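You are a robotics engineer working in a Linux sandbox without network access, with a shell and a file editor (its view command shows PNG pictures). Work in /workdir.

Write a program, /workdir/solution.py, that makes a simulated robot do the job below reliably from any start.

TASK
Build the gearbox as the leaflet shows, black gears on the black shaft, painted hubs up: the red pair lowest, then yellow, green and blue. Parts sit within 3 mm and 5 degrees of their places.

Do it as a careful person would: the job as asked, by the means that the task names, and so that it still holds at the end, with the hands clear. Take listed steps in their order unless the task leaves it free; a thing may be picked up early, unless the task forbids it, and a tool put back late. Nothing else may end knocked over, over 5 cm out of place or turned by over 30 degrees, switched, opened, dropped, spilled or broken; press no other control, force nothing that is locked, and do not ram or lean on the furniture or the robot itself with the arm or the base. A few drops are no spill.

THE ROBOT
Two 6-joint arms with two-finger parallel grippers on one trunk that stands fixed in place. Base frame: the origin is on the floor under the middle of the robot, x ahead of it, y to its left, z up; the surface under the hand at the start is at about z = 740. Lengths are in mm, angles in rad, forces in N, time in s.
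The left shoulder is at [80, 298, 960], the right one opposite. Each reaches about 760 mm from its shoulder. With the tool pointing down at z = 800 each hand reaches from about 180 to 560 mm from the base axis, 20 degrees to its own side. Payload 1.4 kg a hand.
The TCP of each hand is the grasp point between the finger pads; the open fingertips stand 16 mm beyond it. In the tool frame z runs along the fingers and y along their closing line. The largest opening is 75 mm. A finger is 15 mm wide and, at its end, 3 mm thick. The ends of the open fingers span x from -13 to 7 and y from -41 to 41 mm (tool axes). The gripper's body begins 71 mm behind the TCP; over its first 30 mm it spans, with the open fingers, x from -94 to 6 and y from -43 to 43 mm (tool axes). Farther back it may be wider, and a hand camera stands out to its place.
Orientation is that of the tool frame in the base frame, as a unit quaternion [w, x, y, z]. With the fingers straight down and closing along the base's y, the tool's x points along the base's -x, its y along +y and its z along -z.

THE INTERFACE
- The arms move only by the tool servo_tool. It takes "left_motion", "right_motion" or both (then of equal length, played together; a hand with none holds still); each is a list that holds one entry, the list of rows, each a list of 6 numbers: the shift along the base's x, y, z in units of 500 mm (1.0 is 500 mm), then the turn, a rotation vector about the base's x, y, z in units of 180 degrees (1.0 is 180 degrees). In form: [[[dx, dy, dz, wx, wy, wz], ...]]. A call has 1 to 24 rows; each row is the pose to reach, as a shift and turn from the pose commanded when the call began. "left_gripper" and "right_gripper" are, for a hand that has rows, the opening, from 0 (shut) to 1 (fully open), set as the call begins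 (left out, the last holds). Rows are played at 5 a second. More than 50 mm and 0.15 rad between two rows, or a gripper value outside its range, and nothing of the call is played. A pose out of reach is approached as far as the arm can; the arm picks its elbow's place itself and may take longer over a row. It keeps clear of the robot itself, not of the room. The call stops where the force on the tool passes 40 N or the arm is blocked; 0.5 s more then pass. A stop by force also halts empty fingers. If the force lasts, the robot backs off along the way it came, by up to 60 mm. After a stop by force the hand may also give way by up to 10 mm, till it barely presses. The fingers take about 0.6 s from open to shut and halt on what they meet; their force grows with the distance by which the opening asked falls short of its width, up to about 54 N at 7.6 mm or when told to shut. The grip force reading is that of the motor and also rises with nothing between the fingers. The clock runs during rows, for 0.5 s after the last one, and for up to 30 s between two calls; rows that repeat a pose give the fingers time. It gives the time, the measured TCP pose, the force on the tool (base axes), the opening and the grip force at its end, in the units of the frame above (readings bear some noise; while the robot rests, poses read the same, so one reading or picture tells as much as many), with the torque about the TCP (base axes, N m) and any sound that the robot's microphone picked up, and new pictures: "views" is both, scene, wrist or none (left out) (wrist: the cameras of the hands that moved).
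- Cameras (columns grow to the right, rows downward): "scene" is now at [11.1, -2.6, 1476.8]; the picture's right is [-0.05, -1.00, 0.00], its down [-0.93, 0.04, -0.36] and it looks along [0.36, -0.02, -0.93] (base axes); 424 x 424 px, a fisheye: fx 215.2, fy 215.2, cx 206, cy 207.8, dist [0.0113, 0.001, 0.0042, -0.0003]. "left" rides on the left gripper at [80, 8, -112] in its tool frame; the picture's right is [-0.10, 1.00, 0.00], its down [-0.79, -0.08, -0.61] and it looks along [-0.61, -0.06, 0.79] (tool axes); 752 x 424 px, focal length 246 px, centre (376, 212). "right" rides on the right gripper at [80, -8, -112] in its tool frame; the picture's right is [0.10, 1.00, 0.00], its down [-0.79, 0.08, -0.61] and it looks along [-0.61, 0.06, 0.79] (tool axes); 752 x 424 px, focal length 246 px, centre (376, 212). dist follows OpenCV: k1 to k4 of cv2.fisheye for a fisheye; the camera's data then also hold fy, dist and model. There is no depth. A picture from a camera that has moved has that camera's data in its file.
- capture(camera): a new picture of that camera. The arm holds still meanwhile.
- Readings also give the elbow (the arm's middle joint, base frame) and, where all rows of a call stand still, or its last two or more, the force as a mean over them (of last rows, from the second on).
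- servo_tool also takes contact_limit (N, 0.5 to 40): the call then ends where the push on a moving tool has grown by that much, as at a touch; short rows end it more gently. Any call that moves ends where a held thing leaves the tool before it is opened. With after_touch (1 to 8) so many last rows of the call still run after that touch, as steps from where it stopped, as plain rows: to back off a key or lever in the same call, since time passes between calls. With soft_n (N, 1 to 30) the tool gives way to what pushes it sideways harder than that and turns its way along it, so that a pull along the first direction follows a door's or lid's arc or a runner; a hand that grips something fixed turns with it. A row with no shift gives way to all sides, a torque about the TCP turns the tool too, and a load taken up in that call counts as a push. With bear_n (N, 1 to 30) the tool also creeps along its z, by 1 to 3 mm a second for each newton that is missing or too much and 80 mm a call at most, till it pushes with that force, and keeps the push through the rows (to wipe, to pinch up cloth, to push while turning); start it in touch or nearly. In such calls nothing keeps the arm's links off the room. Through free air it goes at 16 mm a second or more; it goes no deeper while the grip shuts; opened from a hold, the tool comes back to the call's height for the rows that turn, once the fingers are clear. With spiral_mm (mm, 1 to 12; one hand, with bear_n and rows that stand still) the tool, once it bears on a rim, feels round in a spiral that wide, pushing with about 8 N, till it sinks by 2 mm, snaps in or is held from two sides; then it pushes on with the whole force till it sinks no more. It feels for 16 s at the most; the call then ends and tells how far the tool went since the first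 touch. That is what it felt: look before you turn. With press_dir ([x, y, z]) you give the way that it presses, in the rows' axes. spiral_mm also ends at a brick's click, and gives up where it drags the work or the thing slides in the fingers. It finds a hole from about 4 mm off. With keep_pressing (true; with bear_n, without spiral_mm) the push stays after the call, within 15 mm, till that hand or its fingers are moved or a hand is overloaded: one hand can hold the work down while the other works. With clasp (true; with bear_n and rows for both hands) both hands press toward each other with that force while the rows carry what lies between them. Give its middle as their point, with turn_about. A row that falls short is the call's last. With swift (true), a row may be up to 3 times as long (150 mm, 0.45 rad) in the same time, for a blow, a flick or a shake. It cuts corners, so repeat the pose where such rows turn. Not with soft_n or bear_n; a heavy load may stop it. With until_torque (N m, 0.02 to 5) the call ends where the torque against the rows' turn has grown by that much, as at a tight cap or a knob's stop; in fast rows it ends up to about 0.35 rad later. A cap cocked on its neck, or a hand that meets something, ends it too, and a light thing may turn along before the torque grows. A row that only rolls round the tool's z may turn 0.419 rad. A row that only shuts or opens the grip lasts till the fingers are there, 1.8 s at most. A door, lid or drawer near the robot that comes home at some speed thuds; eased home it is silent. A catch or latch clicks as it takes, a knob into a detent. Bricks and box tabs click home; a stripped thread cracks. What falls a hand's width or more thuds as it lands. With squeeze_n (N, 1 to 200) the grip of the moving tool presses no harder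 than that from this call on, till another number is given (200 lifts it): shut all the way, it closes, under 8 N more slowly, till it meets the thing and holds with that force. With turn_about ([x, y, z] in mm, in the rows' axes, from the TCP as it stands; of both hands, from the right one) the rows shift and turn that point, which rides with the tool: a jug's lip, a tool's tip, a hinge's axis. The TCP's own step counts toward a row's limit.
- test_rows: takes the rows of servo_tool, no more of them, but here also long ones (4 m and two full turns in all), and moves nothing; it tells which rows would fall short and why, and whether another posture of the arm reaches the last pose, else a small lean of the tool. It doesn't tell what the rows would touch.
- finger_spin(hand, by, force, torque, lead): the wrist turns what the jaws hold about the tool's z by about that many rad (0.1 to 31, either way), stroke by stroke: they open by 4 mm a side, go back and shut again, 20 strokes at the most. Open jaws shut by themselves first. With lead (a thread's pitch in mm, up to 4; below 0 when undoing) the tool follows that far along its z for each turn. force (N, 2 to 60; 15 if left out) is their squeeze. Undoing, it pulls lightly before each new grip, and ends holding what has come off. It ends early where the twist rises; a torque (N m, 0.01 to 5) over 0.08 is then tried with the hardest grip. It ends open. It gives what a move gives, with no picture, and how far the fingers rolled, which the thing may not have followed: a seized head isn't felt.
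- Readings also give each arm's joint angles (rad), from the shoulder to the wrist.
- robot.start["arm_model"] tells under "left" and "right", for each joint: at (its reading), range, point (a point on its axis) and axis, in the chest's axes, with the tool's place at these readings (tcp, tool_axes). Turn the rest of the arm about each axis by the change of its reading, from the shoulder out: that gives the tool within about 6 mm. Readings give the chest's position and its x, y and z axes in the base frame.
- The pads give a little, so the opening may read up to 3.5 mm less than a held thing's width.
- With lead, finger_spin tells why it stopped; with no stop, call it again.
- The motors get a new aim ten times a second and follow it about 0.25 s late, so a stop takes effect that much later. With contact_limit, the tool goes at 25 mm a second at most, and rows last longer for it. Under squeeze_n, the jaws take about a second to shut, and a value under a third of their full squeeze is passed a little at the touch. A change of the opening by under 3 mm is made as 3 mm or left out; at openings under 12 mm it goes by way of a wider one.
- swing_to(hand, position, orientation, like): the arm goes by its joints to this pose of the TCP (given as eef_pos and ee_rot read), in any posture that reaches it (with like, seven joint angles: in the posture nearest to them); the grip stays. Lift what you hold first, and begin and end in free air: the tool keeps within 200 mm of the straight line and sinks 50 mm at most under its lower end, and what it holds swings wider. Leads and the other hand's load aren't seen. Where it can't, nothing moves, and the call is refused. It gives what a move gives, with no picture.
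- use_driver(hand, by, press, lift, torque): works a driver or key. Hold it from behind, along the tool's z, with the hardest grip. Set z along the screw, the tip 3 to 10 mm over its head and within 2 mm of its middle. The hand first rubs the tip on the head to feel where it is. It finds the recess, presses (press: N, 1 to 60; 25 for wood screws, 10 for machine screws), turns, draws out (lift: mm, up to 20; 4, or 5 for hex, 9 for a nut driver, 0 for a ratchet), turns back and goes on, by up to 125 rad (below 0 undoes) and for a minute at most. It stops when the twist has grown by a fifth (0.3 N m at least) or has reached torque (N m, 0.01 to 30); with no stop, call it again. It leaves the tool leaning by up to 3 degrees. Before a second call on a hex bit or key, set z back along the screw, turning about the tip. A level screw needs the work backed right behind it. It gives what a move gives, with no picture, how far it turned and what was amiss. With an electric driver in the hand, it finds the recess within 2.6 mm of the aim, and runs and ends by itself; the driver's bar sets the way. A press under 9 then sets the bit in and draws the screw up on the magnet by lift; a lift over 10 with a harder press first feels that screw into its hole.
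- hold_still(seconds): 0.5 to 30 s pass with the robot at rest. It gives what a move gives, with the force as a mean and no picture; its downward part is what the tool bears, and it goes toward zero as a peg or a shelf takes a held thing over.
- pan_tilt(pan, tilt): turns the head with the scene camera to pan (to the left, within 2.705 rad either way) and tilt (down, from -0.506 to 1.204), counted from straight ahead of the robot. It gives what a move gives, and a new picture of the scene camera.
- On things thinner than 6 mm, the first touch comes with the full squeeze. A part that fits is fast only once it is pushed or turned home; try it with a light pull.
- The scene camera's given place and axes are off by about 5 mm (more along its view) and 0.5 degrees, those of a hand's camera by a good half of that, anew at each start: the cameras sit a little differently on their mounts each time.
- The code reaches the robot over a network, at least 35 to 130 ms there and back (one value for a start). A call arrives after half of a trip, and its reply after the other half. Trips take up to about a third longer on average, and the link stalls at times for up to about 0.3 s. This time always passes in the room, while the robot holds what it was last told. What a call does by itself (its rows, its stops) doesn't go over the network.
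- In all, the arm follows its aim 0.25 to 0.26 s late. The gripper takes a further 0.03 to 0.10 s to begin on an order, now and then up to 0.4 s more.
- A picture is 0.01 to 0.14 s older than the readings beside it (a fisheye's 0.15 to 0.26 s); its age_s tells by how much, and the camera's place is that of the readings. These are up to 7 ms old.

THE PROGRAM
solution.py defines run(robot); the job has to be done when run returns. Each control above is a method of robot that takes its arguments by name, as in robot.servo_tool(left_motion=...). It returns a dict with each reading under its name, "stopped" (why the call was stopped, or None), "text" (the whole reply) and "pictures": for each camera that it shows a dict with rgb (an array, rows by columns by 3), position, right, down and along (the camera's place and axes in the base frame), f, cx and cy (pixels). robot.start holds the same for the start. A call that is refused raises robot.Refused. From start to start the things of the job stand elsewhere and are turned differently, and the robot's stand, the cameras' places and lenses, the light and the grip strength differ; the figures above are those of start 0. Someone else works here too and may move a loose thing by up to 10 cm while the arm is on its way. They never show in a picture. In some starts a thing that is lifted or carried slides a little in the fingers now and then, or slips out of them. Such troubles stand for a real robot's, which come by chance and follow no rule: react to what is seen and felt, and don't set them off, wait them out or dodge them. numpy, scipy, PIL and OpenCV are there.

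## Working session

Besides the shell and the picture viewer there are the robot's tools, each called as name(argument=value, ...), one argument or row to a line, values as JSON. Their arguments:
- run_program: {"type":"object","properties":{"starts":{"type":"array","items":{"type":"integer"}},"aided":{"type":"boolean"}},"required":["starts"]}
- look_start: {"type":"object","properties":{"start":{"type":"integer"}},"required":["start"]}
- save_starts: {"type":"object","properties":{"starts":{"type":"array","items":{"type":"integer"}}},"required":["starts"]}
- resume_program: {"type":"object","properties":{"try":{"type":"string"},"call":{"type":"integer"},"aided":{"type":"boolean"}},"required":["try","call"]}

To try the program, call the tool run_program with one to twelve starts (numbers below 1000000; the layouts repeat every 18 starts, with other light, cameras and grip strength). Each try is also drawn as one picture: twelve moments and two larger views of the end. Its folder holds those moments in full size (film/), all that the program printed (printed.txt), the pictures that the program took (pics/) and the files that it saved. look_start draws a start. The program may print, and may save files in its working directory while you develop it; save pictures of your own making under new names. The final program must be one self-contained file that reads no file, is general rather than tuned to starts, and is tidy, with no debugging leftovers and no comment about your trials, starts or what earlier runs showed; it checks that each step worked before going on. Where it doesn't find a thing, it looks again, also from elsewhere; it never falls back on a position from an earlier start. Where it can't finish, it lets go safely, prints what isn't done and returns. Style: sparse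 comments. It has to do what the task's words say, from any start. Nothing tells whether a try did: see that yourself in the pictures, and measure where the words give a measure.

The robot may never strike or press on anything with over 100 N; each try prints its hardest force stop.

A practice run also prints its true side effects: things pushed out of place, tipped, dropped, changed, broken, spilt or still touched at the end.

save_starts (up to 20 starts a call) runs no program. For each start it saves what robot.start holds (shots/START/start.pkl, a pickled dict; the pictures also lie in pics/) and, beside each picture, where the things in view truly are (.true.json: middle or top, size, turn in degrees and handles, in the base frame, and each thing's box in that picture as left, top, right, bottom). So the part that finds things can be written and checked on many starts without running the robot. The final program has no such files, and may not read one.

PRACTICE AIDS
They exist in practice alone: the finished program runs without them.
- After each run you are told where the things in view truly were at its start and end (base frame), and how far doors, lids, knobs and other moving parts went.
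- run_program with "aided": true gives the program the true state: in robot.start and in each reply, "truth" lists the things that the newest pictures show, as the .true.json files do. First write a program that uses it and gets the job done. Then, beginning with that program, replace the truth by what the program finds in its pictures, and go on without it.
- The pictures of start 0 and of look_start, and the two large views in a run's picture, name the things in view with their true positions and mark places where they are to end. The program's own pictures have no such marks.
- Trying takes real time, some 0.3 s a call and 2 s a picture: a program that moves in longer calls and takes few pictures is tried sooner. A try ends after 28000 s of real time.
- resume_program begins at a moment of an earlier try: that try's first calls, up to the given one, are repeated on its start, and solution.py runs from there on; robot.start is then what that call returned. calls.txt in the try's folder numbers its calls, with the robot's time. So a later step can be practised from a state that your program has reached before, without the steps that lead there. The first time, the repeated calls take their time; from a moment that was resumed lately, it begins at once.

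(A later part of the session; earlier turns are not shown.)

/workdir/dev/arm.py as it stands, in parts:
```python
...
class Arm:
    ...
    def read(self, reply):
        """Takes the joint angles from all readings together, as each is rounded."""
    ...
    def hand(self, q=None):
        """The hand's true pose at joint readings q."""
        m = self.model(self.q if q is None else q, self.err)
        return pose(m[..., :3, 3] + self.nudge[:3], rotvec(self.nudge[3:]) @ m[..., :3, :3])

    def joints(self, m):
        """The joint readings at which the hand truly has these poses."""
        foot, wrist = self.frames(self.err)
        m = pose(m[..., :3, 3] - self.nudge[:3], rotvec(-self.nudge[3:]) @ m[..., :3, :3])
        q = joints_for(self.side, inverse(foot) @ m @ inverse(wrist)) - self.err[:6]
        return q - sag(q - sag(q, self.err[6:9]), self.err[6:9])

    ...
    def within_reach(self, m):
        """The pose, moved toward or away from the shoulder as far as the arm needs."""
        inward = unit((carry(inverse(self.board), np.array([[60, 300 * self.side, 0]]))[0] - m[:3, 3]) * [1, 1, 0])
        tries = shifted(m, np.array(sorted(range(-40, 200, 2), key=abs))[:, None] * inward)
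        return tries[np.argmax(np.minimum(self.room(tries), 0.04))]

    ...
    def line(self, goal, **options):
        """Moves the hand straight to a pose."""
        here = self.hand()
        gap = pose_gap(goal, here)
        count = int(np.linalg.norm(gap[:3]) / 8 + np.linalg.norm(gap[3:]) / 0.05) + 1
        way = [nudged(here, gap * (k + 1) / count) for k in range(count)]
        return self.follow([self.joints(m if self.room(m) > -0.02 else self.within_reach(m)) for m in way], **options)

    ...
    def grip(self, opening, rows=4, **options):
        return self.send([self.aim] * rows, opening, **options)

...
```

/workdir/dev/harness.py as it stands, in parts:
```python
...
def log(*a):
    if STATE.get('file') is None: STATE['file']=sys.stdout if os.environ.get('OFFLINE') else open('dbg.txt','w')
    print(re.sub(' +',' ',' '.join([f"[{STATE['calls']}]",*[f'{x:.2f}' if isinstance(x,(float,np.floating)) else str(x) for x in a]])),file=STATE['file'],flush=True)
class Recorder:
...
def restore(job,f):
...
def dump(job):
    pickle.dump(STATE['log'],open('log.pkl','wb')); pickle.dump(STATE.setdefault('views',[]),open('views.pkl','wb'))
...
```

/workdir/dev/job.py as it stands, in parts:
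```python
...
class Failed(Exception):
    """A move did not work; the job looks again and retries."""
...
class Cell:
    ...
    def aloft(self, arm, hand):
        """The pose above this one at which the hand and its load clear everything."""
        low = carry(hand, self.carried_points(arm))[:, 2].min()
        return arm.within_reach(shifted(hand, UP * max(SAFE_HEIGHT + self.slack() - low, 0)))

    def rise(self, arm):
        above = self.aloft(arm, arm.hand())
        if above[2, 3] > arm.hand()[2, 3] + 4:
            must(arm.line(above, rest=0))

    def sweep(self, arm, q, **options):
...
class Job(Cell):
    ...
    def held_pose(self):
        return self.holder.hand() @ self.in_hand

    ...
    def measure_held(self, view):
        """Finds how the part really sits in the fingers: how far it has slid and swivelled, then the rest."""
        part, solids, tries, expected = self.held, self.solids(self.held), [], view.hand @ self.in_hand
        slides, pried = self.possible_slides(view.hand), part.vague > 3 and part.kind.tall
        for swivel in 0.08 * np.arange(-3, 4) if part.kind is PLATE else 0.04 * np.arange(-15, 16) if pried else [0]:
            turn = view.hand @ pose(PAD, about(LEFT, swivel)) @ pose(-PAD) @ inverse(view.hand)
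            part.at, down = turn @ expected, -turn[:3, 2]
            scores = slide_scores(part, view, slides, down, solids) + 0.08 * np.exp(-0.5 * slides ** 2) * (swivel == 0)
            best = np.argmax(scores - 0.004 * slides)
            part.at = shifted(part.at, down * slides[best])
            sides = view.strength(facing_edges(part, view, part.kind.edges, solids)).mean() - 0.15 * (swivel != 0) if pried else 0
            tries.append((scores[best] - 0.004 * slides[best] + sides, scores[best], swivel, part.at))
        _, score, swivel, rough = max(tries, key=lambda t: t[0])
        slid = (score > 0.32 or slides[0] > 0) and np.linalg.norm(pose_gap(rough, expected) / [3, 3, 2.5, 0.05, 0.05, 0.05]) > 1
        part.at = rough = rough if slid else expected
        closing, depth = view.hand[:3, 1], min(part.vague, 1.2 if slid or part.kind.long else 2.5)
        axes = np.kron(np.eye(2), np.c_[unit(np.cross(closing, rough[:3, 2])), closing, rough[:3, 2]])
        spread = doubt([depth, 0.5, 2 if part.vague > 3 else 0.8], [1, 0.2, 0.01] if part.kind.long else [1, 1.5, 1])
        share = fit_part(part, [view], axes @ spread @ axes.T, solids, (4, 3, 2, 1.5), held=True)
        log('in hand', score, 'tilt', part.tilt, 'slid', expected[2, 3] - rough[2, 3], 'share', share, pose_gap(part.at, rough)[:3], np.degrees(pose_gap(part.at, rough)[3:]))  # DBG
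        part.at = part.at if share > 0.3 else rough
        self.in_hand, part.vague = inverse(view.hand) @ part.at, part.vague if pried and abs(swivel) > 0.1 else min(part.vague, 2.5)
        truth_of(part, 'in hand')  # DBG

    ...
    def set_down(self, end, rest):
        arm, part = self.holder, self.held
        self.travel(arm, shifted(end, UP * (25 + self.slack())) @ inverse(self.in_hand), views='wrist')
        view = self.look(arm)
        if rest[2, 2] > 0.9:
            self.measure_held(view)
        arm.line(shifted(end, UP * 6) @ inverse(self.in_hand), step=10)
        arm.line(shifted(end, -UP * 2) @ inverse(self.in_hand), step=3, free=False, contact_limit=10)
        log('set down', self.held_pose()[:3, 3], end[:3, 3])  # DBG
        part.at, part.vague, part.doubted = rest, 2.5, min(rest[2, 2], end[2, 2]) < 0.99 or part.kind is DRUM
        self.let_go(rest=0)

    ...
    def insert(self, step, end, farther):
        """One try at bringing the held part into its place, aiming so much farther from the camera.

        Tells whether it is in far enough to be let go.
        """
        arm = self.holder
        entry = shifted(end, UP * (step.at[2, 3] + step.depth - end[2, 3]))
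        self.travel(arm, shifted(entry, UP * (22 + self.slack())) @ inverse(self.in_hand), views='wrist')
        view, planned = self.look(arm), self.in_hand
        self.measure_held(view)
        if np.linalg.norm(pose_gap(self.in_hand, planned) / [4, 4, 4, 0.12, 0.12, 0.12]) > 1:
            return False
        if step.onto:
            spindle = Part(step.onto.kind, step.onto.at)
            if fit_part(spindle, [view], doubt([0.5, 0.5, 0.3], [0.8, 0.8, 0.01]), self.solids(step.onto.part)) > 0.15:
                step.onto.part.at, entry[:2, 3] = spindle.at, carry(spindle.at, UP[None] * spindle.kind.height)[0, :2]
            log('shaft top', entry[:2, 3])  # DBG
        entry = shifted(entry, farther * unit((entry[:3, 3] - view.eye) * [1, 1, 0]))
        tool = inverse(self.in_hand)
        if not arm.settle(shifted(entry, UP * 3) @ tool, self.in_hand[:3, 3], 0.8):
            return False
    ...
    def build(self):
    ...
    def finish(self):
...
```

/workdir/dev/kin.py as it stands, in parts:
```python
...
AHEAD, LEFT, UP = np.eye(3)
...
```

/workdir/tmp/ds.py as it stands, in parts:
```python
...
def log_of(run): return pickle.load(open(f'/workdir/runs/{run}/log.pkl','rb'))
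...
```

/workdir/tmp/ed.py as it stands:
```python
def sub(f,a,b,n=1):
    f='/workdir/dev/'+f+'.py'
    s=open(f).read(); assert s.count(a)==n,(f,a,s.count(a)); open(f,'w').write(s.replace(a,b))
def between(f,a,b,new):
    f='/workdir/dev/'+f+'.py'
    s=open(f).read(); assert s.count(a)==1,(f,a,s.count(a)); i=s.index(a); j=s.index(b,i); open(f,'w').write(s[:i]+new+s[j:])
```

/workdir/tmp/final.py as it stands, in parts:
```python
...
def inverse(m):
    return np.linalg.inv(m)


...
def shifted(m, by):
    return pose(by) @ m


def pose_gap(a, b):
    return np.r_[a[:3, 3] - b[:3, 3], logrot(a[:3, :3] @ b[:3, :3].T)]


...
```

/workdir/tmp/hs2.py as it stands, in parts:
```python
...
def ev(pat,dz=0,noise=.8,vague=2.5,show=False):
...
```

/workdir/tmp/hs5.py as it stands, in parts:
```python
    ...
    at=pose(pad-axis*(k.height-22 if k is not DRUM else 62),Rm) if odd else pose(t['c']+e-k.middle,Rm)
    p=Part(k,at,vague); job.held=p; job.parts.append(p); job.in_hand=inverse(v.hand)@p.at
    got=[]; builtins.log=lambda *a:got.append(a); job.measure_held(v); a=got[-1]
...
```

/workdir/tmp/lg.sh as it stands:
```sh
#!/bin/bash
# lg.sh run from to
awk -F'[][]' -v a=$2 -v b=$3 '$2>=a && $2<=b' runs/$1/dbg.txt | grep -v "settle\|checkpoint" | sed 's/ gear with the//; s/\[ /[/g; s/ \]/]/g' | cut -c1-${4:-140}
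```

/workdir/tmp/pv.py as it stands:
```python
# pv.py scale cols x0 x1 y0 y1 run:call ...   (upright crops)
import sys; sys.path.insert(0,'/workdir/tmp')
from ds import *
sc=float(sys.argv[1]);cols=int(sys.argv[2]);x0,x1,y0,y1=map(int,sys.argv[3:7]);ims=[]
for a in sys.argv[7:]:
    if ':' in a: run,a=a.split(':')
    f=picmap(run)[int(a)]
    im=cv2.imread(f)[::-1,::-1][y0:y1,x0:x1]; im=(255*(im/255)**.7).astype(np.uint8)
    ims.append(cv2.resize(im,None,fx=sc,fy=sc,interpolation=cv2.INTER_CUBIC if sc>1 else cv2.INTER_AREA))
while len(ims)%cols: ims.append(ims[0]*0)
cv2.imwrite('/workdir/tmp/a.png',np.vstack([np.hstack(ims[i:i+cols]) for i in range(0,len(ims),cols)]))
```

```bash
cd /workdir; sed -i 's/job.held=p; /job.held=p; job.holder=job.arms[0]; job.holder.width=v.width; /' tmp/hs5.py tmp/hs2.py; python3 tmp/hs5.py; python3 - <<'E'
import sys; sys.path.insert(0,'/workdir/tmp')
from hs2 import *
for k in ('washer','gear','dowel'):
    ev(k,show=True); ev(k,3.5)
E
```

```text
0.4 029_start67 72 black shaft score 0.41 tilt 0 slid 21.0 share 0.62 true 8 [-5.2  4.5  0.8]
0.4 029_start67 85 black shaft score 0.36 tilt 1 slid 21.0 share 0.49 true 22 [-12.8  11.7   3.7]
0.4 029_start67 98 black shaft score 0.39 tilt 0 slid 20.5 share 0.44 true 36 [-20.6  17.6   8.2]
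0.4 029_start67 101 black shaft score 0.41 tilt 0 slid 20.5 share 0.49 true 36 [-20.7  17.5   7.8]
0.4 029_start67 110 black shaft score 0.38 tilt 0 slid 20.5 share 0.45 true 43 [-24.1  19.6  11.4]
0.4 029_start68 91 silver shaft score 0.66 tilt 0 slid 19.0 share 0.71 true 1 [-1.8 -2.3  0.7]
0.4 029_start68 97 silver shaft score 0.49 tilt 0 slid 17.0 share 0.50 true 22 [-15.5  -9.    1.8]
0.4 029_start68 100 silver shaft score 0.49 tilt 0 slid 16.5 share 0.47 true 21 [-15.   -9.5   1.6]
0.4 029_start88 301 shift drum score 0.48 tilt 0 slid 23.6 share 0.33 true 2 [-5.4 -5.9  3.3]
0.4 87 [[0.46 0.98 1.59]
 [0.35 0.88 1.61]]
3.5 024_start26 82 silver shaft score 0.83 tilt 16 slid -1.9 share 0.45 true 1 [6.3 4.9 0.1]
3.5 029_start67 72 black shaft score 0.41 tilt 0 slid 21.0 share 0.65 true 8 [-5.6  4.8  0.6]
3.5 029_start67 85 black shaft score 0.38 tilt 18 slid 13.6 share 0.58 true 22 [-2.2  2.1 -0.3]
3.5 029_start67 98 black shaft score 0.39 tilt 0 slid 20.5 share 0.45 true 36 [-20.7  17.7   8.3]
3.5 029_start67 101 black shaft score 0.41 tilt 0 slid 20.5 share 0.48 true 36 [-20.7  17.5   7.9]
3.5 029_start67 110 black shaft score 0.38 tilt 0 slid 20.5 share 0.45 true 43 [-24.2  19.7  11.4]
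3.5 029_start68 91 silver shaft score 0.78 tilt 2 slid 18.9 share 0.80 true 1 [-0.8 -1.6  0.6]
3.5 029_start68 97 silver shaft score 0.85 tilt 25 slid 9.4 share 0.68 true 22 [-0.3 -0.1 -0.6]
3.5 029_start68 100 silver shaft score 0.76 tilt 30 slid 7.0 share 0.54 true 21 [ 3.8  1.6 -1.9]
3.5 029_start88 301 shift drum score 0.55 tilt 5 slid 22.9 share 0.49 true 2 [-2.5 -3.4  2.3]
3.5 87 [[0.58 1.21 7.98]
 [0.34 0.97 1.83]]
washer 0 49 score [0.47 0.54 0.62] share [0.39 0.45 0.56] xy [0.62 1.42 2.15] z [0.4  0.87 2.  ]
washer 3.5 49 score [0.44 0.47 0.55] share [0.41 0.46 0.57] xy [0.61 1.24 3.67] z [0.4  1.32 2.1 ]
   025_start27 197 silver gear with the yellow hub [0.53 0.68 2.73 1.03 0.  ]
   025_start27 216 black gear with the green hub [0.77 0.94 2.63 0.43 0.  ]
   025_start41 178 black gear with the yellow hub [0.58 0.43 0.44 4.79 6.  ]
   025_start46 142 black gear with the yellow hub [ 0.38  0.36  1.43 11.31 10.  ]
   025_start47 251 black gear with the green hub [0.77 0.89 2.91 0.95 0.  ]
   028_start70 171 silver gear with the yellow hub [0.61 0.78 2.67 0.47 0.  ]
   028_start71 237 black gear with the blue hub [0.69 0.74 2.64 1.11 0.  ]
   028_start85 235 black gear with the blue hub [0.57 0.47 2.64 1.21 0.  ]
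gear 0 221 score [0.24 0.48 0.64] share [0.   0.24 0.65] xy [0.81 1.94 2.91] z [ 0.45  1.16 11.31]
gear 3.5 221 score [0.21 0.46 0.61] share [0.   0.15 0.61] xy [0.85 2.85 4.33] z [ 1.22  3.14 11.31]
dowel 0 44 score [0.44 0.69 0.78] share [0.33 0.44 0.52] xy [0.35 1.22 2.55] z [0.37 0.96 1.66]
dowel 3.5 44 score [0.55 0.66 0.76] share [0.14 0.35 0.5 ] xy [0.51 1.32 3.34] z [1.78 3.4  4.36]
```

```bash
cd /workdir/tmp; cat > e3.py <<'E'
from ed import *
between('job','        too_wide = part','    def measure_held','''        excess = 2 * np.hypot(points[:, 0], points[:, 1]) - self.holder.width
        least = (overlap[part.kind.tall & (excess > 8)] - 2).max(initial=-8 if part.vague > 3 else -1.5)
        return np.arange(least, overlap[excess > -1].max(initial=max(least + 2, 1.5)), 0.5)

''')
E
python3 e3.py; cd ..;  python3 tmp/hs5.py | grep -v "^3.5 029"; python3 - <<'E'
import sys; sys.path.insert(0,'/workdir/tmp')
from hs2 import *
for k in ('washer','gear','dowel'):
    ev(k,show=True); ev(k,3.5)
E
cat tmp/resume.txt; ls runs/029_start67 | head -30; grep -n "" runs/029_start67/calls.txt | sed -n 66,74p | cut -c1-200
```

```text
0.4 029_start67 72 black shaft score 0.41 tilt 0 slid 21.0 share 0.62 true 8 [-5.2  4.5  0.8]
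0.4 029_start67 85 black shaft score 0.36 tilt 1 slid 21.0 share 0.49 true 22 [-12.8  11.7   3.7]
0.4 029_start67 98 black shaft score 0.39 tilt 0 slid 20.5 share 0.44 true 36 [-20.6  17.6   8.2]
0.4 029_start67 101 black shaft score 0.41 tilt 0 slid 20.5 share 0.49 true 36 [-20.7  17.5   7.8]
0.4 029_start67 110 black shaft score 0.38 tilt 0 slid 20.5 share 0.45 true 43 [-24.1  19.6  11.4]
0.4 029_start68 91 silver shaft score 0.66 tilt 0 slid 19.0 share 0.71 true 1 [-1.8 -2.3  0.7]
0.4 029_start68 97 silver shaft score 0.49 tilt 0 slid 17.0 share 0.50 true 22 [-15.5  -9.    1.8]
0.4 029_start68 100 silver shaft score 0.49 tilt 0 slid 16.5 share 0.47 true 21 [-15.   -9.5   1.6]
0.4 029_start88 301 shift drum score 0.48 tilt 0 slid 23.6 share 0.33 true 2 [-5.4 -5.9  3.3]
0.4 87 [[0.46 0.98 1.59]
 [0.35 0.88 1.61]]
3.5 024_start26 82 silver shaft score 0.83 tilt 16 slid -1.9 share 0.45 true 1 [6.3 4.9 0.1]
3.5 87 [[0.58 1.21 7.98]
 [0.34 0.97 1.83]]
washer 0 49 score [0.47 0.54 0.62] share [0.39 0.45 0.56] xy [0.62 1.42 2.15] z [0.4  0.87 2.  ]
washer 3.5 49 score [0.44 0.47 0.55] share [0.41 0.46 0.57] xy [0.61 1.24 3.67] z [0.4  1.32 2.1 ]
   025_start27 197 silver gear with the yellow hub [0.53 0.68 2.73 1.03 0.  ]
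   025_start27 216 black gear with the green hub [0.77 0.94 2.63 0.43 0.  ]
   025_start41 178 black gear with the yellow hub [0.58 0.43 0.44 4.79 6.  ]
   025_start47 251 black gear with the green hub [0.77 0.89 2.91 0.95 0.  ]
   028_start70 171 silver gear with the yellow hub [0.61 0.78 2.67 0.47 0.  ]
   028_start71 237 black gear with the blue hub [0.69 0.74 2.64 1.11 0.  ]
   028_start85 235 black gear with the blue hub [0.57 0.47 2.64 1.21 0.  ]
gear 0 221 score [0.18 0.48 0.64] share [0.   0.24 0.65] xy [0.8  1.94 2.91] z [0.45 1.16 4.79]
gear 3.5 221 score [0.21 0.46 0.61] share [0.   0.15 0.61] xy [0.85 2.85 4.33] z [1.22 3.09 5.02]
dowel 0 44 score [0.44 0.69 0.78] share [0.33 0.44 0.52] xy [0.35 1.22 2.55] z [0.37 0.96 1.66]
dowel 3.5 44 score [0.55 0.66 0.76] share [0.14 0.35 0.5 ] xy [0.51 1.32 3.34] z [1.78 3.4  4.36]
/workdir/runs/018_start7/cp_360.pkl
calls.txt
cp_146.pkl
cp_16.pkl
cp_214.pkl
cp_234.pkl
cp_254.pkl
cp_274.pkl
cp_294.pkl
cp_314.pkl
cp_334.pkl
cp_354.pkl
cp_36.pkl
cp_59.pkl
dbg.txt
film
film.png
log.pkl
pics
printed.txt
solution.py
views.pkl
66:66 180.2 s servo_tool
67:67 182.4 s servo_tool
68:68 184.5 s servo_tool
69:69 186.3 s servo_tool
70:70 188.2 s servo_tool
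71:71 190.4 s servo_tool
72:72 192.0 s servo_tool
73:73 194.9 s servo_tool
74:74 195.7 s servo_tool
```

```bash
cd /workdir/tmp; cat > e4.py <<'E'
from ed import *
sub('job',"min(part.vague, 1.2 if slid or part.kind.long else 2.5)","1.2 if slid else min(part.vague, 1.2 if part.kind.long else 2.5)")
E
python3 e4.py; cd ..; cat solution.py; ls runs/029_start68/cp_* | head -30
```

```text
import sys,traceback,os,glob
os.environ['OPENBLAS_NUM_THREADS']='1'
sys.path.insert(0,'/workdir/dev')
from harness import *
from job import *
cv2.setNumThreads(1)
def run(robot):
    job=Job(Recorder(robot))
    try:
        if robot.start['clock']>1: restore(job,open('/workdir/tmp/resume.txt').read().strip())
        job.build(); job.finish()
    except Exception: traceback.print_exc(file=sys.stdout); log(traceback.format_exc())
    dump(job)
runs/029_start68/cp_134.pkl
runs/029_start68/cp_152.pkl
runs/029_start68/cp_16.pkl
runs/029_start68/cp_170.pkl
runs/029_start68/cp_195.pkl
runs/029_start68/cp_221.pkl
runs/029_start68/cp_247.pkl
runs/029_start68/cp_273.pkl
runs/029_start68/cp_299.pkl
runs/029_start68/cp_345.pkl
runs/029_start68/cp_369.pkl
runs/029_start68/cp_38.pkl
runs/029_start68/cp_388.pkl
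runs/029_start68/cp_412.pkl
runs/029_start68/cp_59.pkl
runs/029_start68/cp_81.pkl
```

```bash
cd /workdir; cat > tmp/driver.py <<'E'
import sys,traceback,os,glob
os.environ['OPENBLAS_NUM_THREADS']='1'
sys.path.insert(0,'/workdir/dev')
from harness import *
from job import *
cv2.setNumThreads(1)
def run(robot):
    job=Job(Recorder(robot))
    try:
        if robot.start['clock']>1:
            f,*n=open('/workdir/tmp/resume.txt').read().split(); restore(job,f)
            if n:
                k=sum(bool(s.part) for s in job.steps); miss=job.missing; every=job.steps
                class Few(list):
                    def __iter__(s): return iter(every if sys._getframe(1).f_code.co_name!='build' else every[:k+int(n[0])])
                job.steps=Few(every)
        job.build(); job.finish()
    except Exception: traceback.print_exc(file=sys.stdout); log(traceback.format_exc())
    dump(job)
E
cp tmp/driver.py solution.py; echo "/workdir/runs/029_start68/cp_81.pkl 1" > tmp/resume.txt
```

```text
(no output)
```

resume_program(
  try="029_start68",
  call=81,
  aided=true,
)

```text
start 68: the program ran to its end; ended at 390 s after 82 calls; force stops 0; side effects: none; picture: runs/030_start68/film.png
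truly, at the start (base frame, mm): ball bearing middle [516.0, 281.0, 759.0], turned -9.0 degrees; main shaft middle [624.0, 160.0, 804.0], turned -90.0 degrees; thrust washer middle [624.0, 235.0, 763.0], turned -90.0 degrees; dowel pin middle [441.0, 174.0, 765.0], turned -54.0 degrees; ball bearing middle [352.0, -103.0, 759.0], turned -33.0 degrees; output shaft middle [624.0, -140.0, 801.0], turned -90.0 degrees; thrust washer middle [624.0, -215.0, 763.0], turned -90.0 degrees; dowel pin middle [386.0, -174.0, 765.0], turned -145.0 degrees; smallest black gear middle [394.0, 277.0, 760.0], turned 120.0 degrees; largest silver gear middle [324.0, -197.0, 756.0], turned 127.0 degrees; small black gear middle [346.0, 216.0, 760.0], turned 104.0 degrees; large silver gear middle [351.0, -22.0, 760.0], turned 171.0 degrees; large black gear middle [543.0, 207.0, 760.0], turned -165.0 degrees; small silver gear middle [479.0, -340.0, 760.0], turned -155.0 degrees; largest black gear middle [340.0, 129.0, 760.0], turned 66.0 degrees; smallest silver gear middle [436.0, -265.0, 760.0], turned -37.0 degrees
truly, at the end (base frame, mm): ball bearing middle [519.0, 31.0, 783.0], turned -77.0 degrees; main shaft middle [519.0, 31.0, 818.0], turned -110.0 degrees; ball bearing middle [519.0, -11.0, 783.0], turned -16.0 degrees; output shaft middle [519.0, -11.0, 815.0], turned -66.0 degrees; thrust washer middle [624.0, -215.0, 763.0], turned -90.0 degrees; dowel pin middle [386.0, -174.0, 765.0], turned -145.0 degrees; largest silver gear middle [324.0, -197.0, 756.0], turned 127.0 degrees; small black gear middle [346.0, 216.0, 760.0], turned 104.0 degrees; large silver gear middle [351.0, -22.0, 760.0], turned 171.0 degrees; large black gear middle [543.0, 207.0, 760.0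], turned -165.0 degrees; small silver gear middle [479.0, -340.0, 760.0], turned -155.0 degrees; largest black gear middle [340.0, 129.0, 760.0], turned 66.0 degrees; smallest silver gear middle [436.0, -265.0, 760.0], turned -37.0 degrees; shift drum middle [574.0, -329.0, 799.0], turned 134.0 degrees; end plate middle [459.0, 361.0, 770.0], turned 0.0 degrees
Setback: the silver shaft did not go in
Not fitted (the silver shaft did not go in): black gear with the red hub, silver gear with the red hub, black gear with the yellow hub, silver gear with the yellow hub, black gear with the green hub, silver gear with the green hub, black gear with the blue hub, silver gear with the blue hub, thrust washer, thrust washer, shift drum, dowel pin, dowel pin, end plate
```

```bash
cd /workdir; sh tmp/lg.sh 030_start68 81 400 170
```

```text
[81] ===== silver shaft [105. -150. 47.] 0.00
[81] plan right cost 1.22 pick 0.11 pitch 35.00 width 15.00 own 0.50 via None
[83] sight 0.50 share 0.76 seen 0.30 [0.17 -0.17 0.17]
[84] sight 0.50 share 0.77 seen 0.20 [0.11 -0.03 0.]
[87] gripped 13.40 15.00 [0.7 0.06 1.49]
[87] truth at grip [-0.3 0.2 -0.7] [0]
[91] in hand 0.70 tilt 0.57 slid 20.00 share 0.74 [0.42 -0.08 0.03] [-0.19 -0.1 0.]
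[91] truth in hand [-2.9 -1.9 0.8] [1]
[94] in hand 0.74 tilt 0.68 slid 0.00 share 0.72 [0.02 0.03 0.04] [0.06 0.05 -0.]
[94] truth in hand [-2.5 -2.1 1.] [1]
[98] entered False [4.55 -18.43 32.81] [-0.2, 0.1, 4.3]
[99] spiral [12.78 -9.99 29.47] [-0.2, -0.4, 6.9]
[104] in hand 0.90 tilt 24.46 slid -8.42 share 0.51 [-0.02 -0.34 0.08] [-0.21 -0.12 0.11]
[104] truth in hand [6.8 3.4 -2.3] [13]
[107] in hand 0.86 tilt 0.35 slid 0.00 share 0.62 [0.48 -0.02 -0.05] [0.01 -0.01 -0.]
[107] truth in hand [5.9 3. 1.2] [12]
[111] entered False [4.63 -19.07 31.94] [0.5, 0.1, 0.9]
[112] down False [8.98 -15.26 19.3] end 14.00 [0.1, -0.1, 1.5]
[116] in hand 0.88 tilt 0.83 slid 0.00 share 0.57 [-0.27 0.19 -0.26] [0.14 0.08 -0.]
[116] truth in hand [8.3 4.5 1.7] [14]
[122] entered False [-2.6 -23.5 31.43] [-0.7, 0.5, 1.2]
[123] down False [8.48 -15.76 19.09] end 14.00 [-1.7, -1.4, 2.2]
[127] in hand 0.91 tilt 0.78 slid 0.00 share 0.52 [-0.01 0.32 -0.21] [0.22 0.12 -0.]
[127] truth in hand [8.6 4. 1.6] [15]
[135] entered False [0.98 -19.63 30.02] [-0.8, -1.5, -1.2]
[136] down False [7.7 -16.74 18.12] end 14.00 [-0.9, 0.0, 3.0]
[137] FAILED the silver shaft did not go in
[141] in hand 0.91 tilt 15.52 slid -4.41 share 0.67 [-0.24 -0.53 -0.17] [-0.57 -0.13 -0.16]
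[141] truth in hand [-2. -0.2 -0.1] [17]
[143] set down [-11.13 -191.73 -0.55] [-12. -192. 0.]
[145] ===== silver shaft [-12. -192. 47.] 0.00
[145] plan right cost 1.14 pick 0.06 pitch 25.00 width 15.00 own 0.50 via None
[146] sight 0.85 share 0.62 seen 0.96 [-0.61 -0.2 -0.08]
[147] sight 0.96 share 0.71 seen 1.02 [0.32 -0.06 -0.12]
[150] gripped 13.40 15.00 [0.8 0.22 -0.16]
[150] truth at grip [-0.7 0.3 -0.3] [0]
[154] in hand 0.83 tilt 0.24 slid 0.00 share 0.64 [-0.09 -0.26 -0.16] [0. 0.02 -0.]
[154] truth in hand [0. 0.2 0.] [0]
[158] entered False [-0.4 -21.11 29.74] [0.1, 0.0, -0.4]
[159] down False [-0.65 -20.26 12.59] end 14.00 [0.3, -1.4, 9.4]
[161] placed 0.80 -0.30 1
[161] truth placed [0. 0. -0.5] [0]
```

```bash
cd /workdir/tmp; cat > e5.py <<'E'
from ed import *
sub('job','''        if np.linalg.norm(pose_gap(self.in_hand, planned) / [4, 4, 4, 0.12, 0.12, 0.12]) > 1:
            return False
''','''        change = np.linalg.norm(pose_gap(self.in_hand, planned) / [4, 4, 4, 0.12, 0.12, 0.12])
        if change > 3 and step.kind.tall:
            raise Failed(f'the {step.kind.name} has slid in the fingers')
        if change > 1:
            return False
''')
E
python3 e5.py
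```

```text
(no output)
```

resume_program(
  try="029_start68",
  call=81,
  aided=true,
)

```text
start 68: the program ran to its end; ended at 258 s after 19 calls; force stops 0; side effects: none; picture: runs/031_start68/film.png
truly, at the start (base frame, mm): ball bearing middle [516.0, 281.0, 759.0], turned -9.0 degrees; main shaft middle [624.0, 160.0, 804.0], turned -90.0 degrees; thrust washer middle [624.0, 235.0, 763.0], turned -90.0 degrees; dowel pin middle [441.0, 174.0, 765.0], turned -54.0 degrees; ball bearing middle [352.0, -103.0, 759.0], turned -33.0 degrees; output shaft middle [624.0, -140.0, 801.0], turned -90.0 degrees; thrust washer middle [624.0, -215.0, 763.0], turned -90.0 degrees; dowel pin middle [386.0, -174.0, 765.0], turned -145.0 degrees; smallest black gear middle [394.0, 277.0, 760.0], turned 120.0 degrees; largest silver gear middle [324.0, -197.0, 756.0], turned 127.0 degrees; small black gear middle [346.0, 216.0, 760.0], turned 104.0 degrees; large silver gear middle [351.0, -22.0, 760.0], turned 171.0 degrees; large black gear middle [543.0, 207.0, 760.0], turned -165.0 degrees; small silver gear middle [479.0, -340.0, 760.0], turned -155.0 degrees; largest black gear middle [340.0, 129.0, 760.0], turned 66.0 degrees; smallest silver gear middle [436.0, -265.0, 760.0], turned -37.0 degrees
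truly, at the end (base frame, mm): ball bearing middle [519.0, 31.0, 783.0], turned -77.0 degrees; main shaft middle [519.0, 31.0, 818.0], turned -110.0 degrees; ball bearing middle [519.0, -11.0, 783.0], turned -16.0 degrees; output shaft middle [519.0, -11.0, 815.0], turned -70.0 degrees; thrust washer middle [624.0, -215.0, 763.0], turned -90.0 degrees; dowel pin middle [386.0, -174.0, 765.0], turned -145.0 degrees; largest silver gear middle [324.0, -197.0, 756.0], turned 127.0 degrees; small black gear middle [346.0, 216.0, 760.0], turned 104.0 degrees; large silver gear middle [351.0, -22.0, 760.0], turned 171.0 degrees; large black gear middle [543.0, 207.0, 760.0], turned -165.0 degrees; small silver gear middle [479.0, -340.0, 760.0], turned -155.0 degrees; largest black gear middle [340.0, 129.0, 760.0], turned 66.0 degrees; smallest silver gear middle [436.0, -265.0, 760.0], turned -37.0 degrees; shift drum middle [574.0, -329.0, 799.0], turned 134.0 degrees; end plate middle [459.0, 361.0, 770.0], turned 0.0 degrees
Not fitted (None): black gear with the red hub, silver gear with the red hub, black gear with the yellow hub, silver gear with the yellow hub, black gear with the green hub, silver gear with the green hub, black gear with the blue hub, silver gear with the blue hub, thrust washer, thrust washer, shift drum, dowel pin, dowel pin, end plate
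```

```bash
cd /workdir; sh tmp/lg.sh 031_start68 81 400 170; echo "/workdir/runs/029_start67/cp_59.pkl 1" > tmp/resume.txt
```

```text
[81] ===== silver shaft [105. -150. 47.] 0.00
[81] plan right cost 1.22 pick 0.11 pitch 35.00 width 15.00 own 0.50 via None
[83] sight 0.67 share 0.76 seen 0.30 [0.16 -0.18 0.12]
[84] sight 0.53 share 0.81 seen 0.20 [0.04 0.02 -0.05]
[87] gripped 13.70 15.00 [-0.16 -0.04 -0.16]
[87] truth at grip [-0.2 0.2 -0.6] [0]
[91] in hand 0.82 tilt 0.48 slid 0.00 share 0.62 [0.27 -0.1 0.69] [0.07 0.02 -0.]
[91] truth in hand [-0. 0.3 0.3] [0]
[95] entered False [-0.53 -20.53 29.87] [-0.3, -1.3, -0.5]
[96] down False [0.29 -20.5 13.95] end 14.00 [-2.4, -1.4, 7.2]
[98] placed 0.74 0.14 1
[98] truth placed [0. 0. -0.5] [0]
```

resume_program(
  try="029_start67",
  call=59,
  aided=true,
)

```text
start 67: the program ran to its end; ended at 242 s after 38 calls; force stops 0; side effects: none; picture: runs/032_start67/film.png
truly, at the start (base frame, mm): ball bearing middle [521.0, 94.0, 759.0], turned -28.0 degrees; main shaft middle [624.0, 60.0, 804.0], turned -90.0 degrees; dowel pin middle [377.0, 21.0, 765.0], turned -159.0 degrees; ball bearing middle [462.0, -241.0, 759.0], turned 30.0 degrees; output shaft middle [624.0, -240.0, 801.0], turned -90.0 degrees; thrust washer middle [624.0, -315.0, 763.0], turned -90.0 degrees; dowel pin middle [480.0, -450.0, 765.0], turned 8.0 degrees; smallest black gear middle [572.0, 103.0, 760.0], turned 10.0 degrees; largest silver gear middle [538.0, -432.0, 760.0], turned 164.0 degrees; small black gear middle [640.0, 216.0, 760.0], turned -88.0 degrees; large silver gear middle [404.0, -80.0, 760.0], turned 147.0 degrees; large black gear middle [458.0, 57.0, 760.0], turned 12.0 degrees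; small silver gear middle [531.0, -230.0, 760.0], turned -176.0 degrees; largest black gear middle [332.0, 165.0, 757.0], turned -66.0 degrees; smallest silver gear middle [444.0, -323.0, 760.0], turned 114.0 degrees; shift drum middle [354.0, -337.0, 799.0], turned -76.0 degrees
truly, at the end (base frame, mm): ball bearing middle [519.0, -69.0, 783.0], turned -46.0 degrees; main shaft middle [519.0, -69.0, 818.0], turned -115.0 degrees; ball bearing middle [519.0, -111.0, 783.0], turned 82.0 degrees; output shaft middle [624.0, -240.0, 801.0], turned -90.0 degrees; thrust washer middle [624.0, -315.0, 763.0], turned -90.0 degrees; dowel pin middle [480.0, -450.0, 765.0], turned 8.0 degrees; largest silver gear middle [538.0, -432.0, 760.0], turned 164.0 degrees; large silver gear middle [404.0, -80.0, 760.0], turned 147.0 degrees; large black gear middle [458.0, 57.0, 760.0], turned 12.0 degrees; small silver gear middle [531.0, -230.0, 760.0], turned -176.0 degrees; largest black gear middle [332.0, 165.0, 757.0], turned -66.0 degrees; smallest silver gear middle [444.0, -323.0, 760.0], turned 114.0 degrees; shift drum middle [354.0, -337.0, 799.0], turned -76.0 degrees; end plate middle [459.0, 261.0, 770.0], turned 0.0 degrees
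Setback: the black shaft has slid in the fingers
Not fitted (the black shaft has slid in the fingers): silver shaft, black gear with the red hub, silver gear with the red hub, black gear with the yellow hub, silver gear with the yellow hub, black gear with the green hub, silver gear with the green hub, black gear with the blue hub, silver gear with the blue hub, thrust washer, thrust washer, shift drum, dowel pin, dowel pin, end plate
```

```bash
cd /workdir; sh tmp/lg.sh 032_start67 59 400 170
```

```text
[59] ===== black shaft [105. 150. 50.] 0.00
[59] plan left cost 1.44 pick 0.18 pitch 40.00 width 15.00 own 0.56 via None
[62] sight 0.47 share 0.51 seen 0.37 [-0.08 -0.35 0.09]
[63] sight 0.40 share 0.50 seen 0.28 [-0.05 -0.11 -0.06]
[66] gripped 13.70 15.00 [1.08 -0.01 1.54]
[66] truth at grip [0.1 -0.5 -0.5] [0]
[70] in hand 0.53 tilt 1.27 slid 19.50 share 0.46 [0.54 0.75 -0.03] [0.66 -0.53 -0.02]
[70] truth in hand [-0.8 0.8 -0.3] [1]
[70] FAILED the black shaft has slid in the fingers
[74] in hand 0.58 tilt 0.55 slid 0.00 share 0.52 [0.03 0.05 -0.25] [-0.02 0.01 0.]
[74] truth in hand [-0.3 0.2 0.8] [0]
[76] set down [-31.14 233.46 -1.36] [-30. 234. -0.]
[78] ===== black shaft [-30. 234. 50.] 0.00
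[78] plan left cost 1.40 pick 0.14 pitch 40.00 width 15.00 own 0.56 via None
[79] sight 0.71 share 0.67 seen 0.86 [0.7 -1.24 -0.19]
[80] sight 0.82 share 0.67 seen 0.85 [1.65 -0.81 -0.28]
[85] gripped 13.70 15.00 [-0.77 0.49 -0.4]
[85] truth at grip [-5.4 1. -0.] [1]
[89] in hand 0.42 tilt 1.13 slid 0.00 share 0.64 [0.95 -0.26 -0.36] [0.36 -0.3 -0.01]
[89] truth in hand [-4.7 3.6 -0.1] [1]
[93] entered False [3.16 18.65 31.95] [-0.3, -0.9, 0.0]
[94] down False [4.15 17.39 13.51] end 14.00 [-0.8, -0.4, 2.2]
[96] placed 0.61 -0.04 1
[96] truth placed [0. 0. -0.5] [0]
```

```bash
cd /workdir; python3 - <<'E'
import sys; sys.path.insert(0,'tmp')
from ds import *
for n,kw,r in log_of('032_start67'):
    for t in r.get('truth') or []:
        if t['name']=='main shaft' and kw.get('views')=='wrist': print(r['call'],np.array(t['centre'])-[519,-90,754],t['tilt'])
E
python3 tmp/pv.py 1.2 4 220 530 0 424 032_start67:74 79 80 89; grep "view\|settle" runs/032_start67/dbg.txt
```

```text
62 [105. 150.  50.] 0
63 [105. 150.  50.] 0
70 [-5. 25. 94.] 1
74 [-33. 234.  86.] 0
79 [-33. 234.  50.] 0
80 [-33. 234.  50.] 0
89 [ -8.  27. 115.] 1
96 [ 0. 21. 64.] 0
[65] settle [-0.39 0.29 -1.53]
[82] settle [-1.2 0.53 -0.95]
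[84] settle [ 1.11 -0.44 0.62]
[90] settle [ 1.42 -2.11 -0.62]
[92] settle [0.12 0.07 0.25]
```

View /workdir/tmp/a.png

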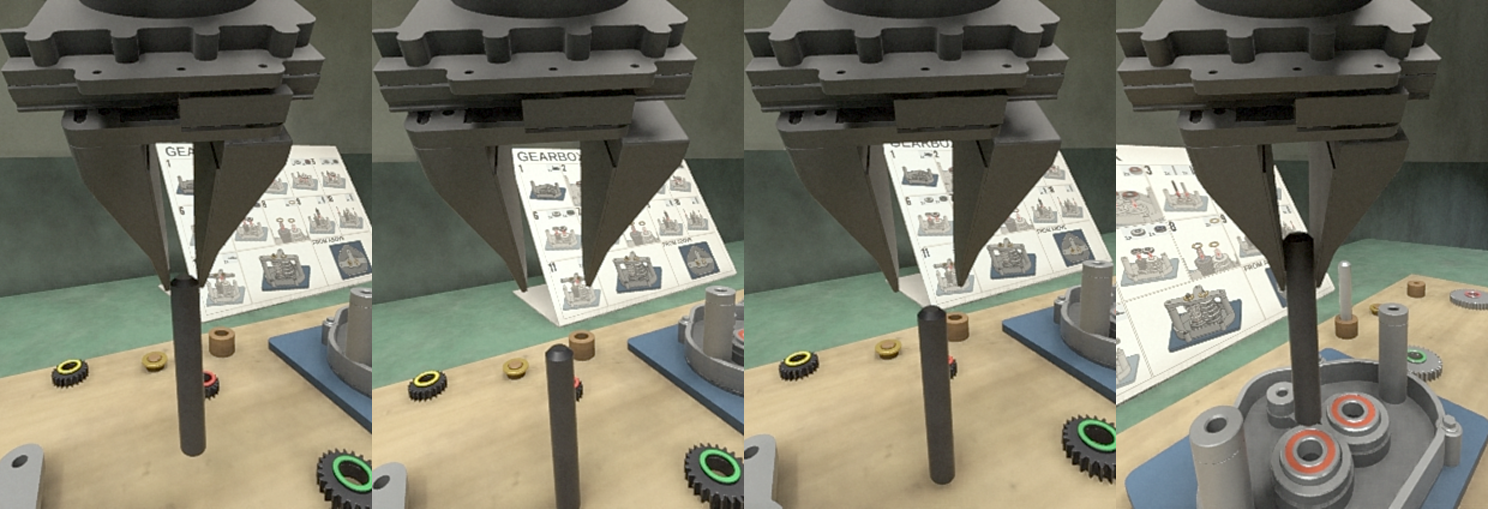

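```bash
cd /workdir; cat > tmp/e6.py <<'E'
from ed import *
sub('job',"< 0.99 or part.kind is DRUM","< 0.99 or part.kind.tall")
E
(cd tmp; python3 e6.py); python3 - <<'E'
import glob,re
for f in sorted(glob.glob('/workdir/runs/0[12]*/dbg.txt')):
    L=open(f).read().split('\n'); name=''
    for i,l in enumerate(L):
        if '=====' in l: name=l
        if 'FAILED' in l and ('left the tool' in l or 'slipped' in l):
            nxt=[x for x in L[i:] if '=====' in x][:1]
            print(f.split('/')[-2],re.sub(' gear with the| hub|=====','',name+' -> '+''.join(nxt)))
E
```

```text
017_start19 [265]  silver blue [-192.22 -153.14 1.26] 25.39 -> [277]  silver blue [-165.04 -153.62 6.5 ] 0.00
017_start23 [201]  silver red [-118.69 -137.16 6.49] 0.01 -> [217]  silver red [-108.18 -137.27 6.5 ] 0.00
017_start23 [385]  silver blue [-185.5 -33.32 4.04] 34.48 -> [398]  silver blue [-100.4 -156.78 6.5 ] 0.00
018_start10 [320]  shift drum [ -51.95 -317.97 45.5 ] 0.10 -> [332]  shift drum [ -11.16 -281.17 13.97] 91.15
018_start19 [202]  silver green [ 162.33 -342.64 1.7 ] 23.10 -> [222]  silver green [ 151.83 -337.79 6.81] 40.26
018_start19 [222]  silver green [ 151.83 -337.79 6.81] 40.26 -> [240]  silver green [-135.44 60.23 6.44] 0.02
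023_start23 [184]  silver yellow [-149.25 -317.55 6.42] 0.01 -> [198]  silver yellow [-147.97 -317.53 6.54] 0.00
024_start35 [18]  ball bearing [-164.96 262.22 5.39] 0.02 -> [35]  ball bearing [-108.31 254.48 5.46] 0.06
024_start35 [130]  silver red [ -67.04 -298.97 6.14] 0.02 -> [145]  silver red [ 13.12 -118.12 12.54] 12.08
025_start40 [129]  silver red [ -45.09 -349.5 6.66] 0.01 -> [145]  silver red [ -46.6 -349.81 6.46] 0.02
025_start40 [208]  silver yellow [-138. -300. 6.5] 0.00 -> [222]  silver yellow [-131.13 -294.99 6.61] 0.01
025_start40 [239]  black green [-24.94 157.24 6.84] 0.04 -> [253]  black green [-17.22 156.33 6.67] 0.03
025_start40 [317]  silver blue [ 162.39 -360.64 1.3 ] 25.24 -> [339]  silver blue [-152.73 -296.04 6.52] 0.01
025_start40 [395]  shift drum [-109.33 -198.36 45.13] 0.13 -> [410]  shift drum [ 66.34 -177.34 13.58] 90.05
025_start41 [16]  ball bearing [-55.87 174.14 4.92] 0.01 -> [28]  ball bearing [-82.46 184.43 5.21] 0.06
025_start41 [263]  black blue [-175.95 140.07 6.09] 0.01 -> [277]  black blue [-187.85 140.81 2.53] 32.97
028_start67 [130]  black yellow [121.87 306.44 6.7 ] 0.03 -> [146]  black yellow [121.98 306.27 6.31] 0.02
028_start84 [135]  silver red [-126. -144. 6.5] 0.00 -> [148]  silver red [-116.34 -143.11 6.29] 0.02
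028_start84 [396]  end plate [-60. 330. 14.] 0.00 -> [410]  end plate [-93.46 191.76 5.8 ] 0.19
029_start88 [222]  silver blue [ -98.91 -175.02 6.01] 0.02 -> [236]  silver blue [ -97.74 -176.19 6.36] 0.02
029_start88 [290]  shift drum [ 155.8 -304.14 31.07] 0.12 -> [305]  shift drum [-42. 186. 45.] 0.00
029_start99 [96]  black red [-217.6 230.57 -7.44] 179.98 -> [118]  black red [-144.04 134.24 6.38] 179.99
029_start99 [250]  black green [ 82.2 333.54 6.81] 0.03 -> [264]  black green [ 81.62 333.38 6.69] 0.01
```

```bash
cd /workdir; cat > tmp/inject.py <<'E'
import sys,traceback,os,glob
os.environ['OPENBLAS_NUM_THREADS']='1'
sys.path.insert(0,'/workdir/dev')
from harness import *
from job import *
cv2.setNumThreads(1)
class Test(Job):
    def fit(s,step,end):
        if step in s.todo:
            s.todo.remove(step); arm=s.holder; r=s.rnd.random(3)
            if r[0]<.65:
                up=s.aloft(arm,arm.hand())[2,3]-arm.hand()[2,3]; arm.line(arm.within_reach(shifted(arm.hand(),UP*up*r[1])),rest=0)
            else:
                s.rise(arm); goal=s.aloft(arm,shifted(end,UP*(step.depth+30))@inverse(s.in_hand)); s.sweep(arm,arm.q+(arm.joints(goal)-arm.q)*r[1]*.5,rest=0)
            log('INJECT drop at',s.held_pose()[:3,3]); arm.grip(arm.width+4,3); arm.grip(0,4)
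            raise Failed('injected drop')
        return Job.fit(s,step,end)
def run(robot):
    job=Test(Recorder(robot)); every=job.steps; job.rnd=np.random.default_rng(int(abs(robot.start['left_eef_pos'][1])*10))
    for w,g in zip(every[12:14],every[4:6]): w.at,w.depth,w.slide=g.at,g.depth,g.slide
    some=[every[k] for k in (0,1,2,3,12,13,15,16)]; job.todo=some[2:]
    class Few(list):
        def __iter__(s): return iter(every if sys._getframe(1).f_code.co_name not in('build','finish') else some)
    job.steps=Few(every)
    try:
        if robot.start['clock']>1:
            f,*n=open('/workdir/tmp/resume.txt').read().split(); restore(job,f); job.todo=[]
        job.build(); job.finish()
    except Exception: traceback.print_exc(file=sys.stdout); log(traceback.format_exc())
    dump(job)
E
cp tmp/inject.py solution.py
```

```text
(no output)
```

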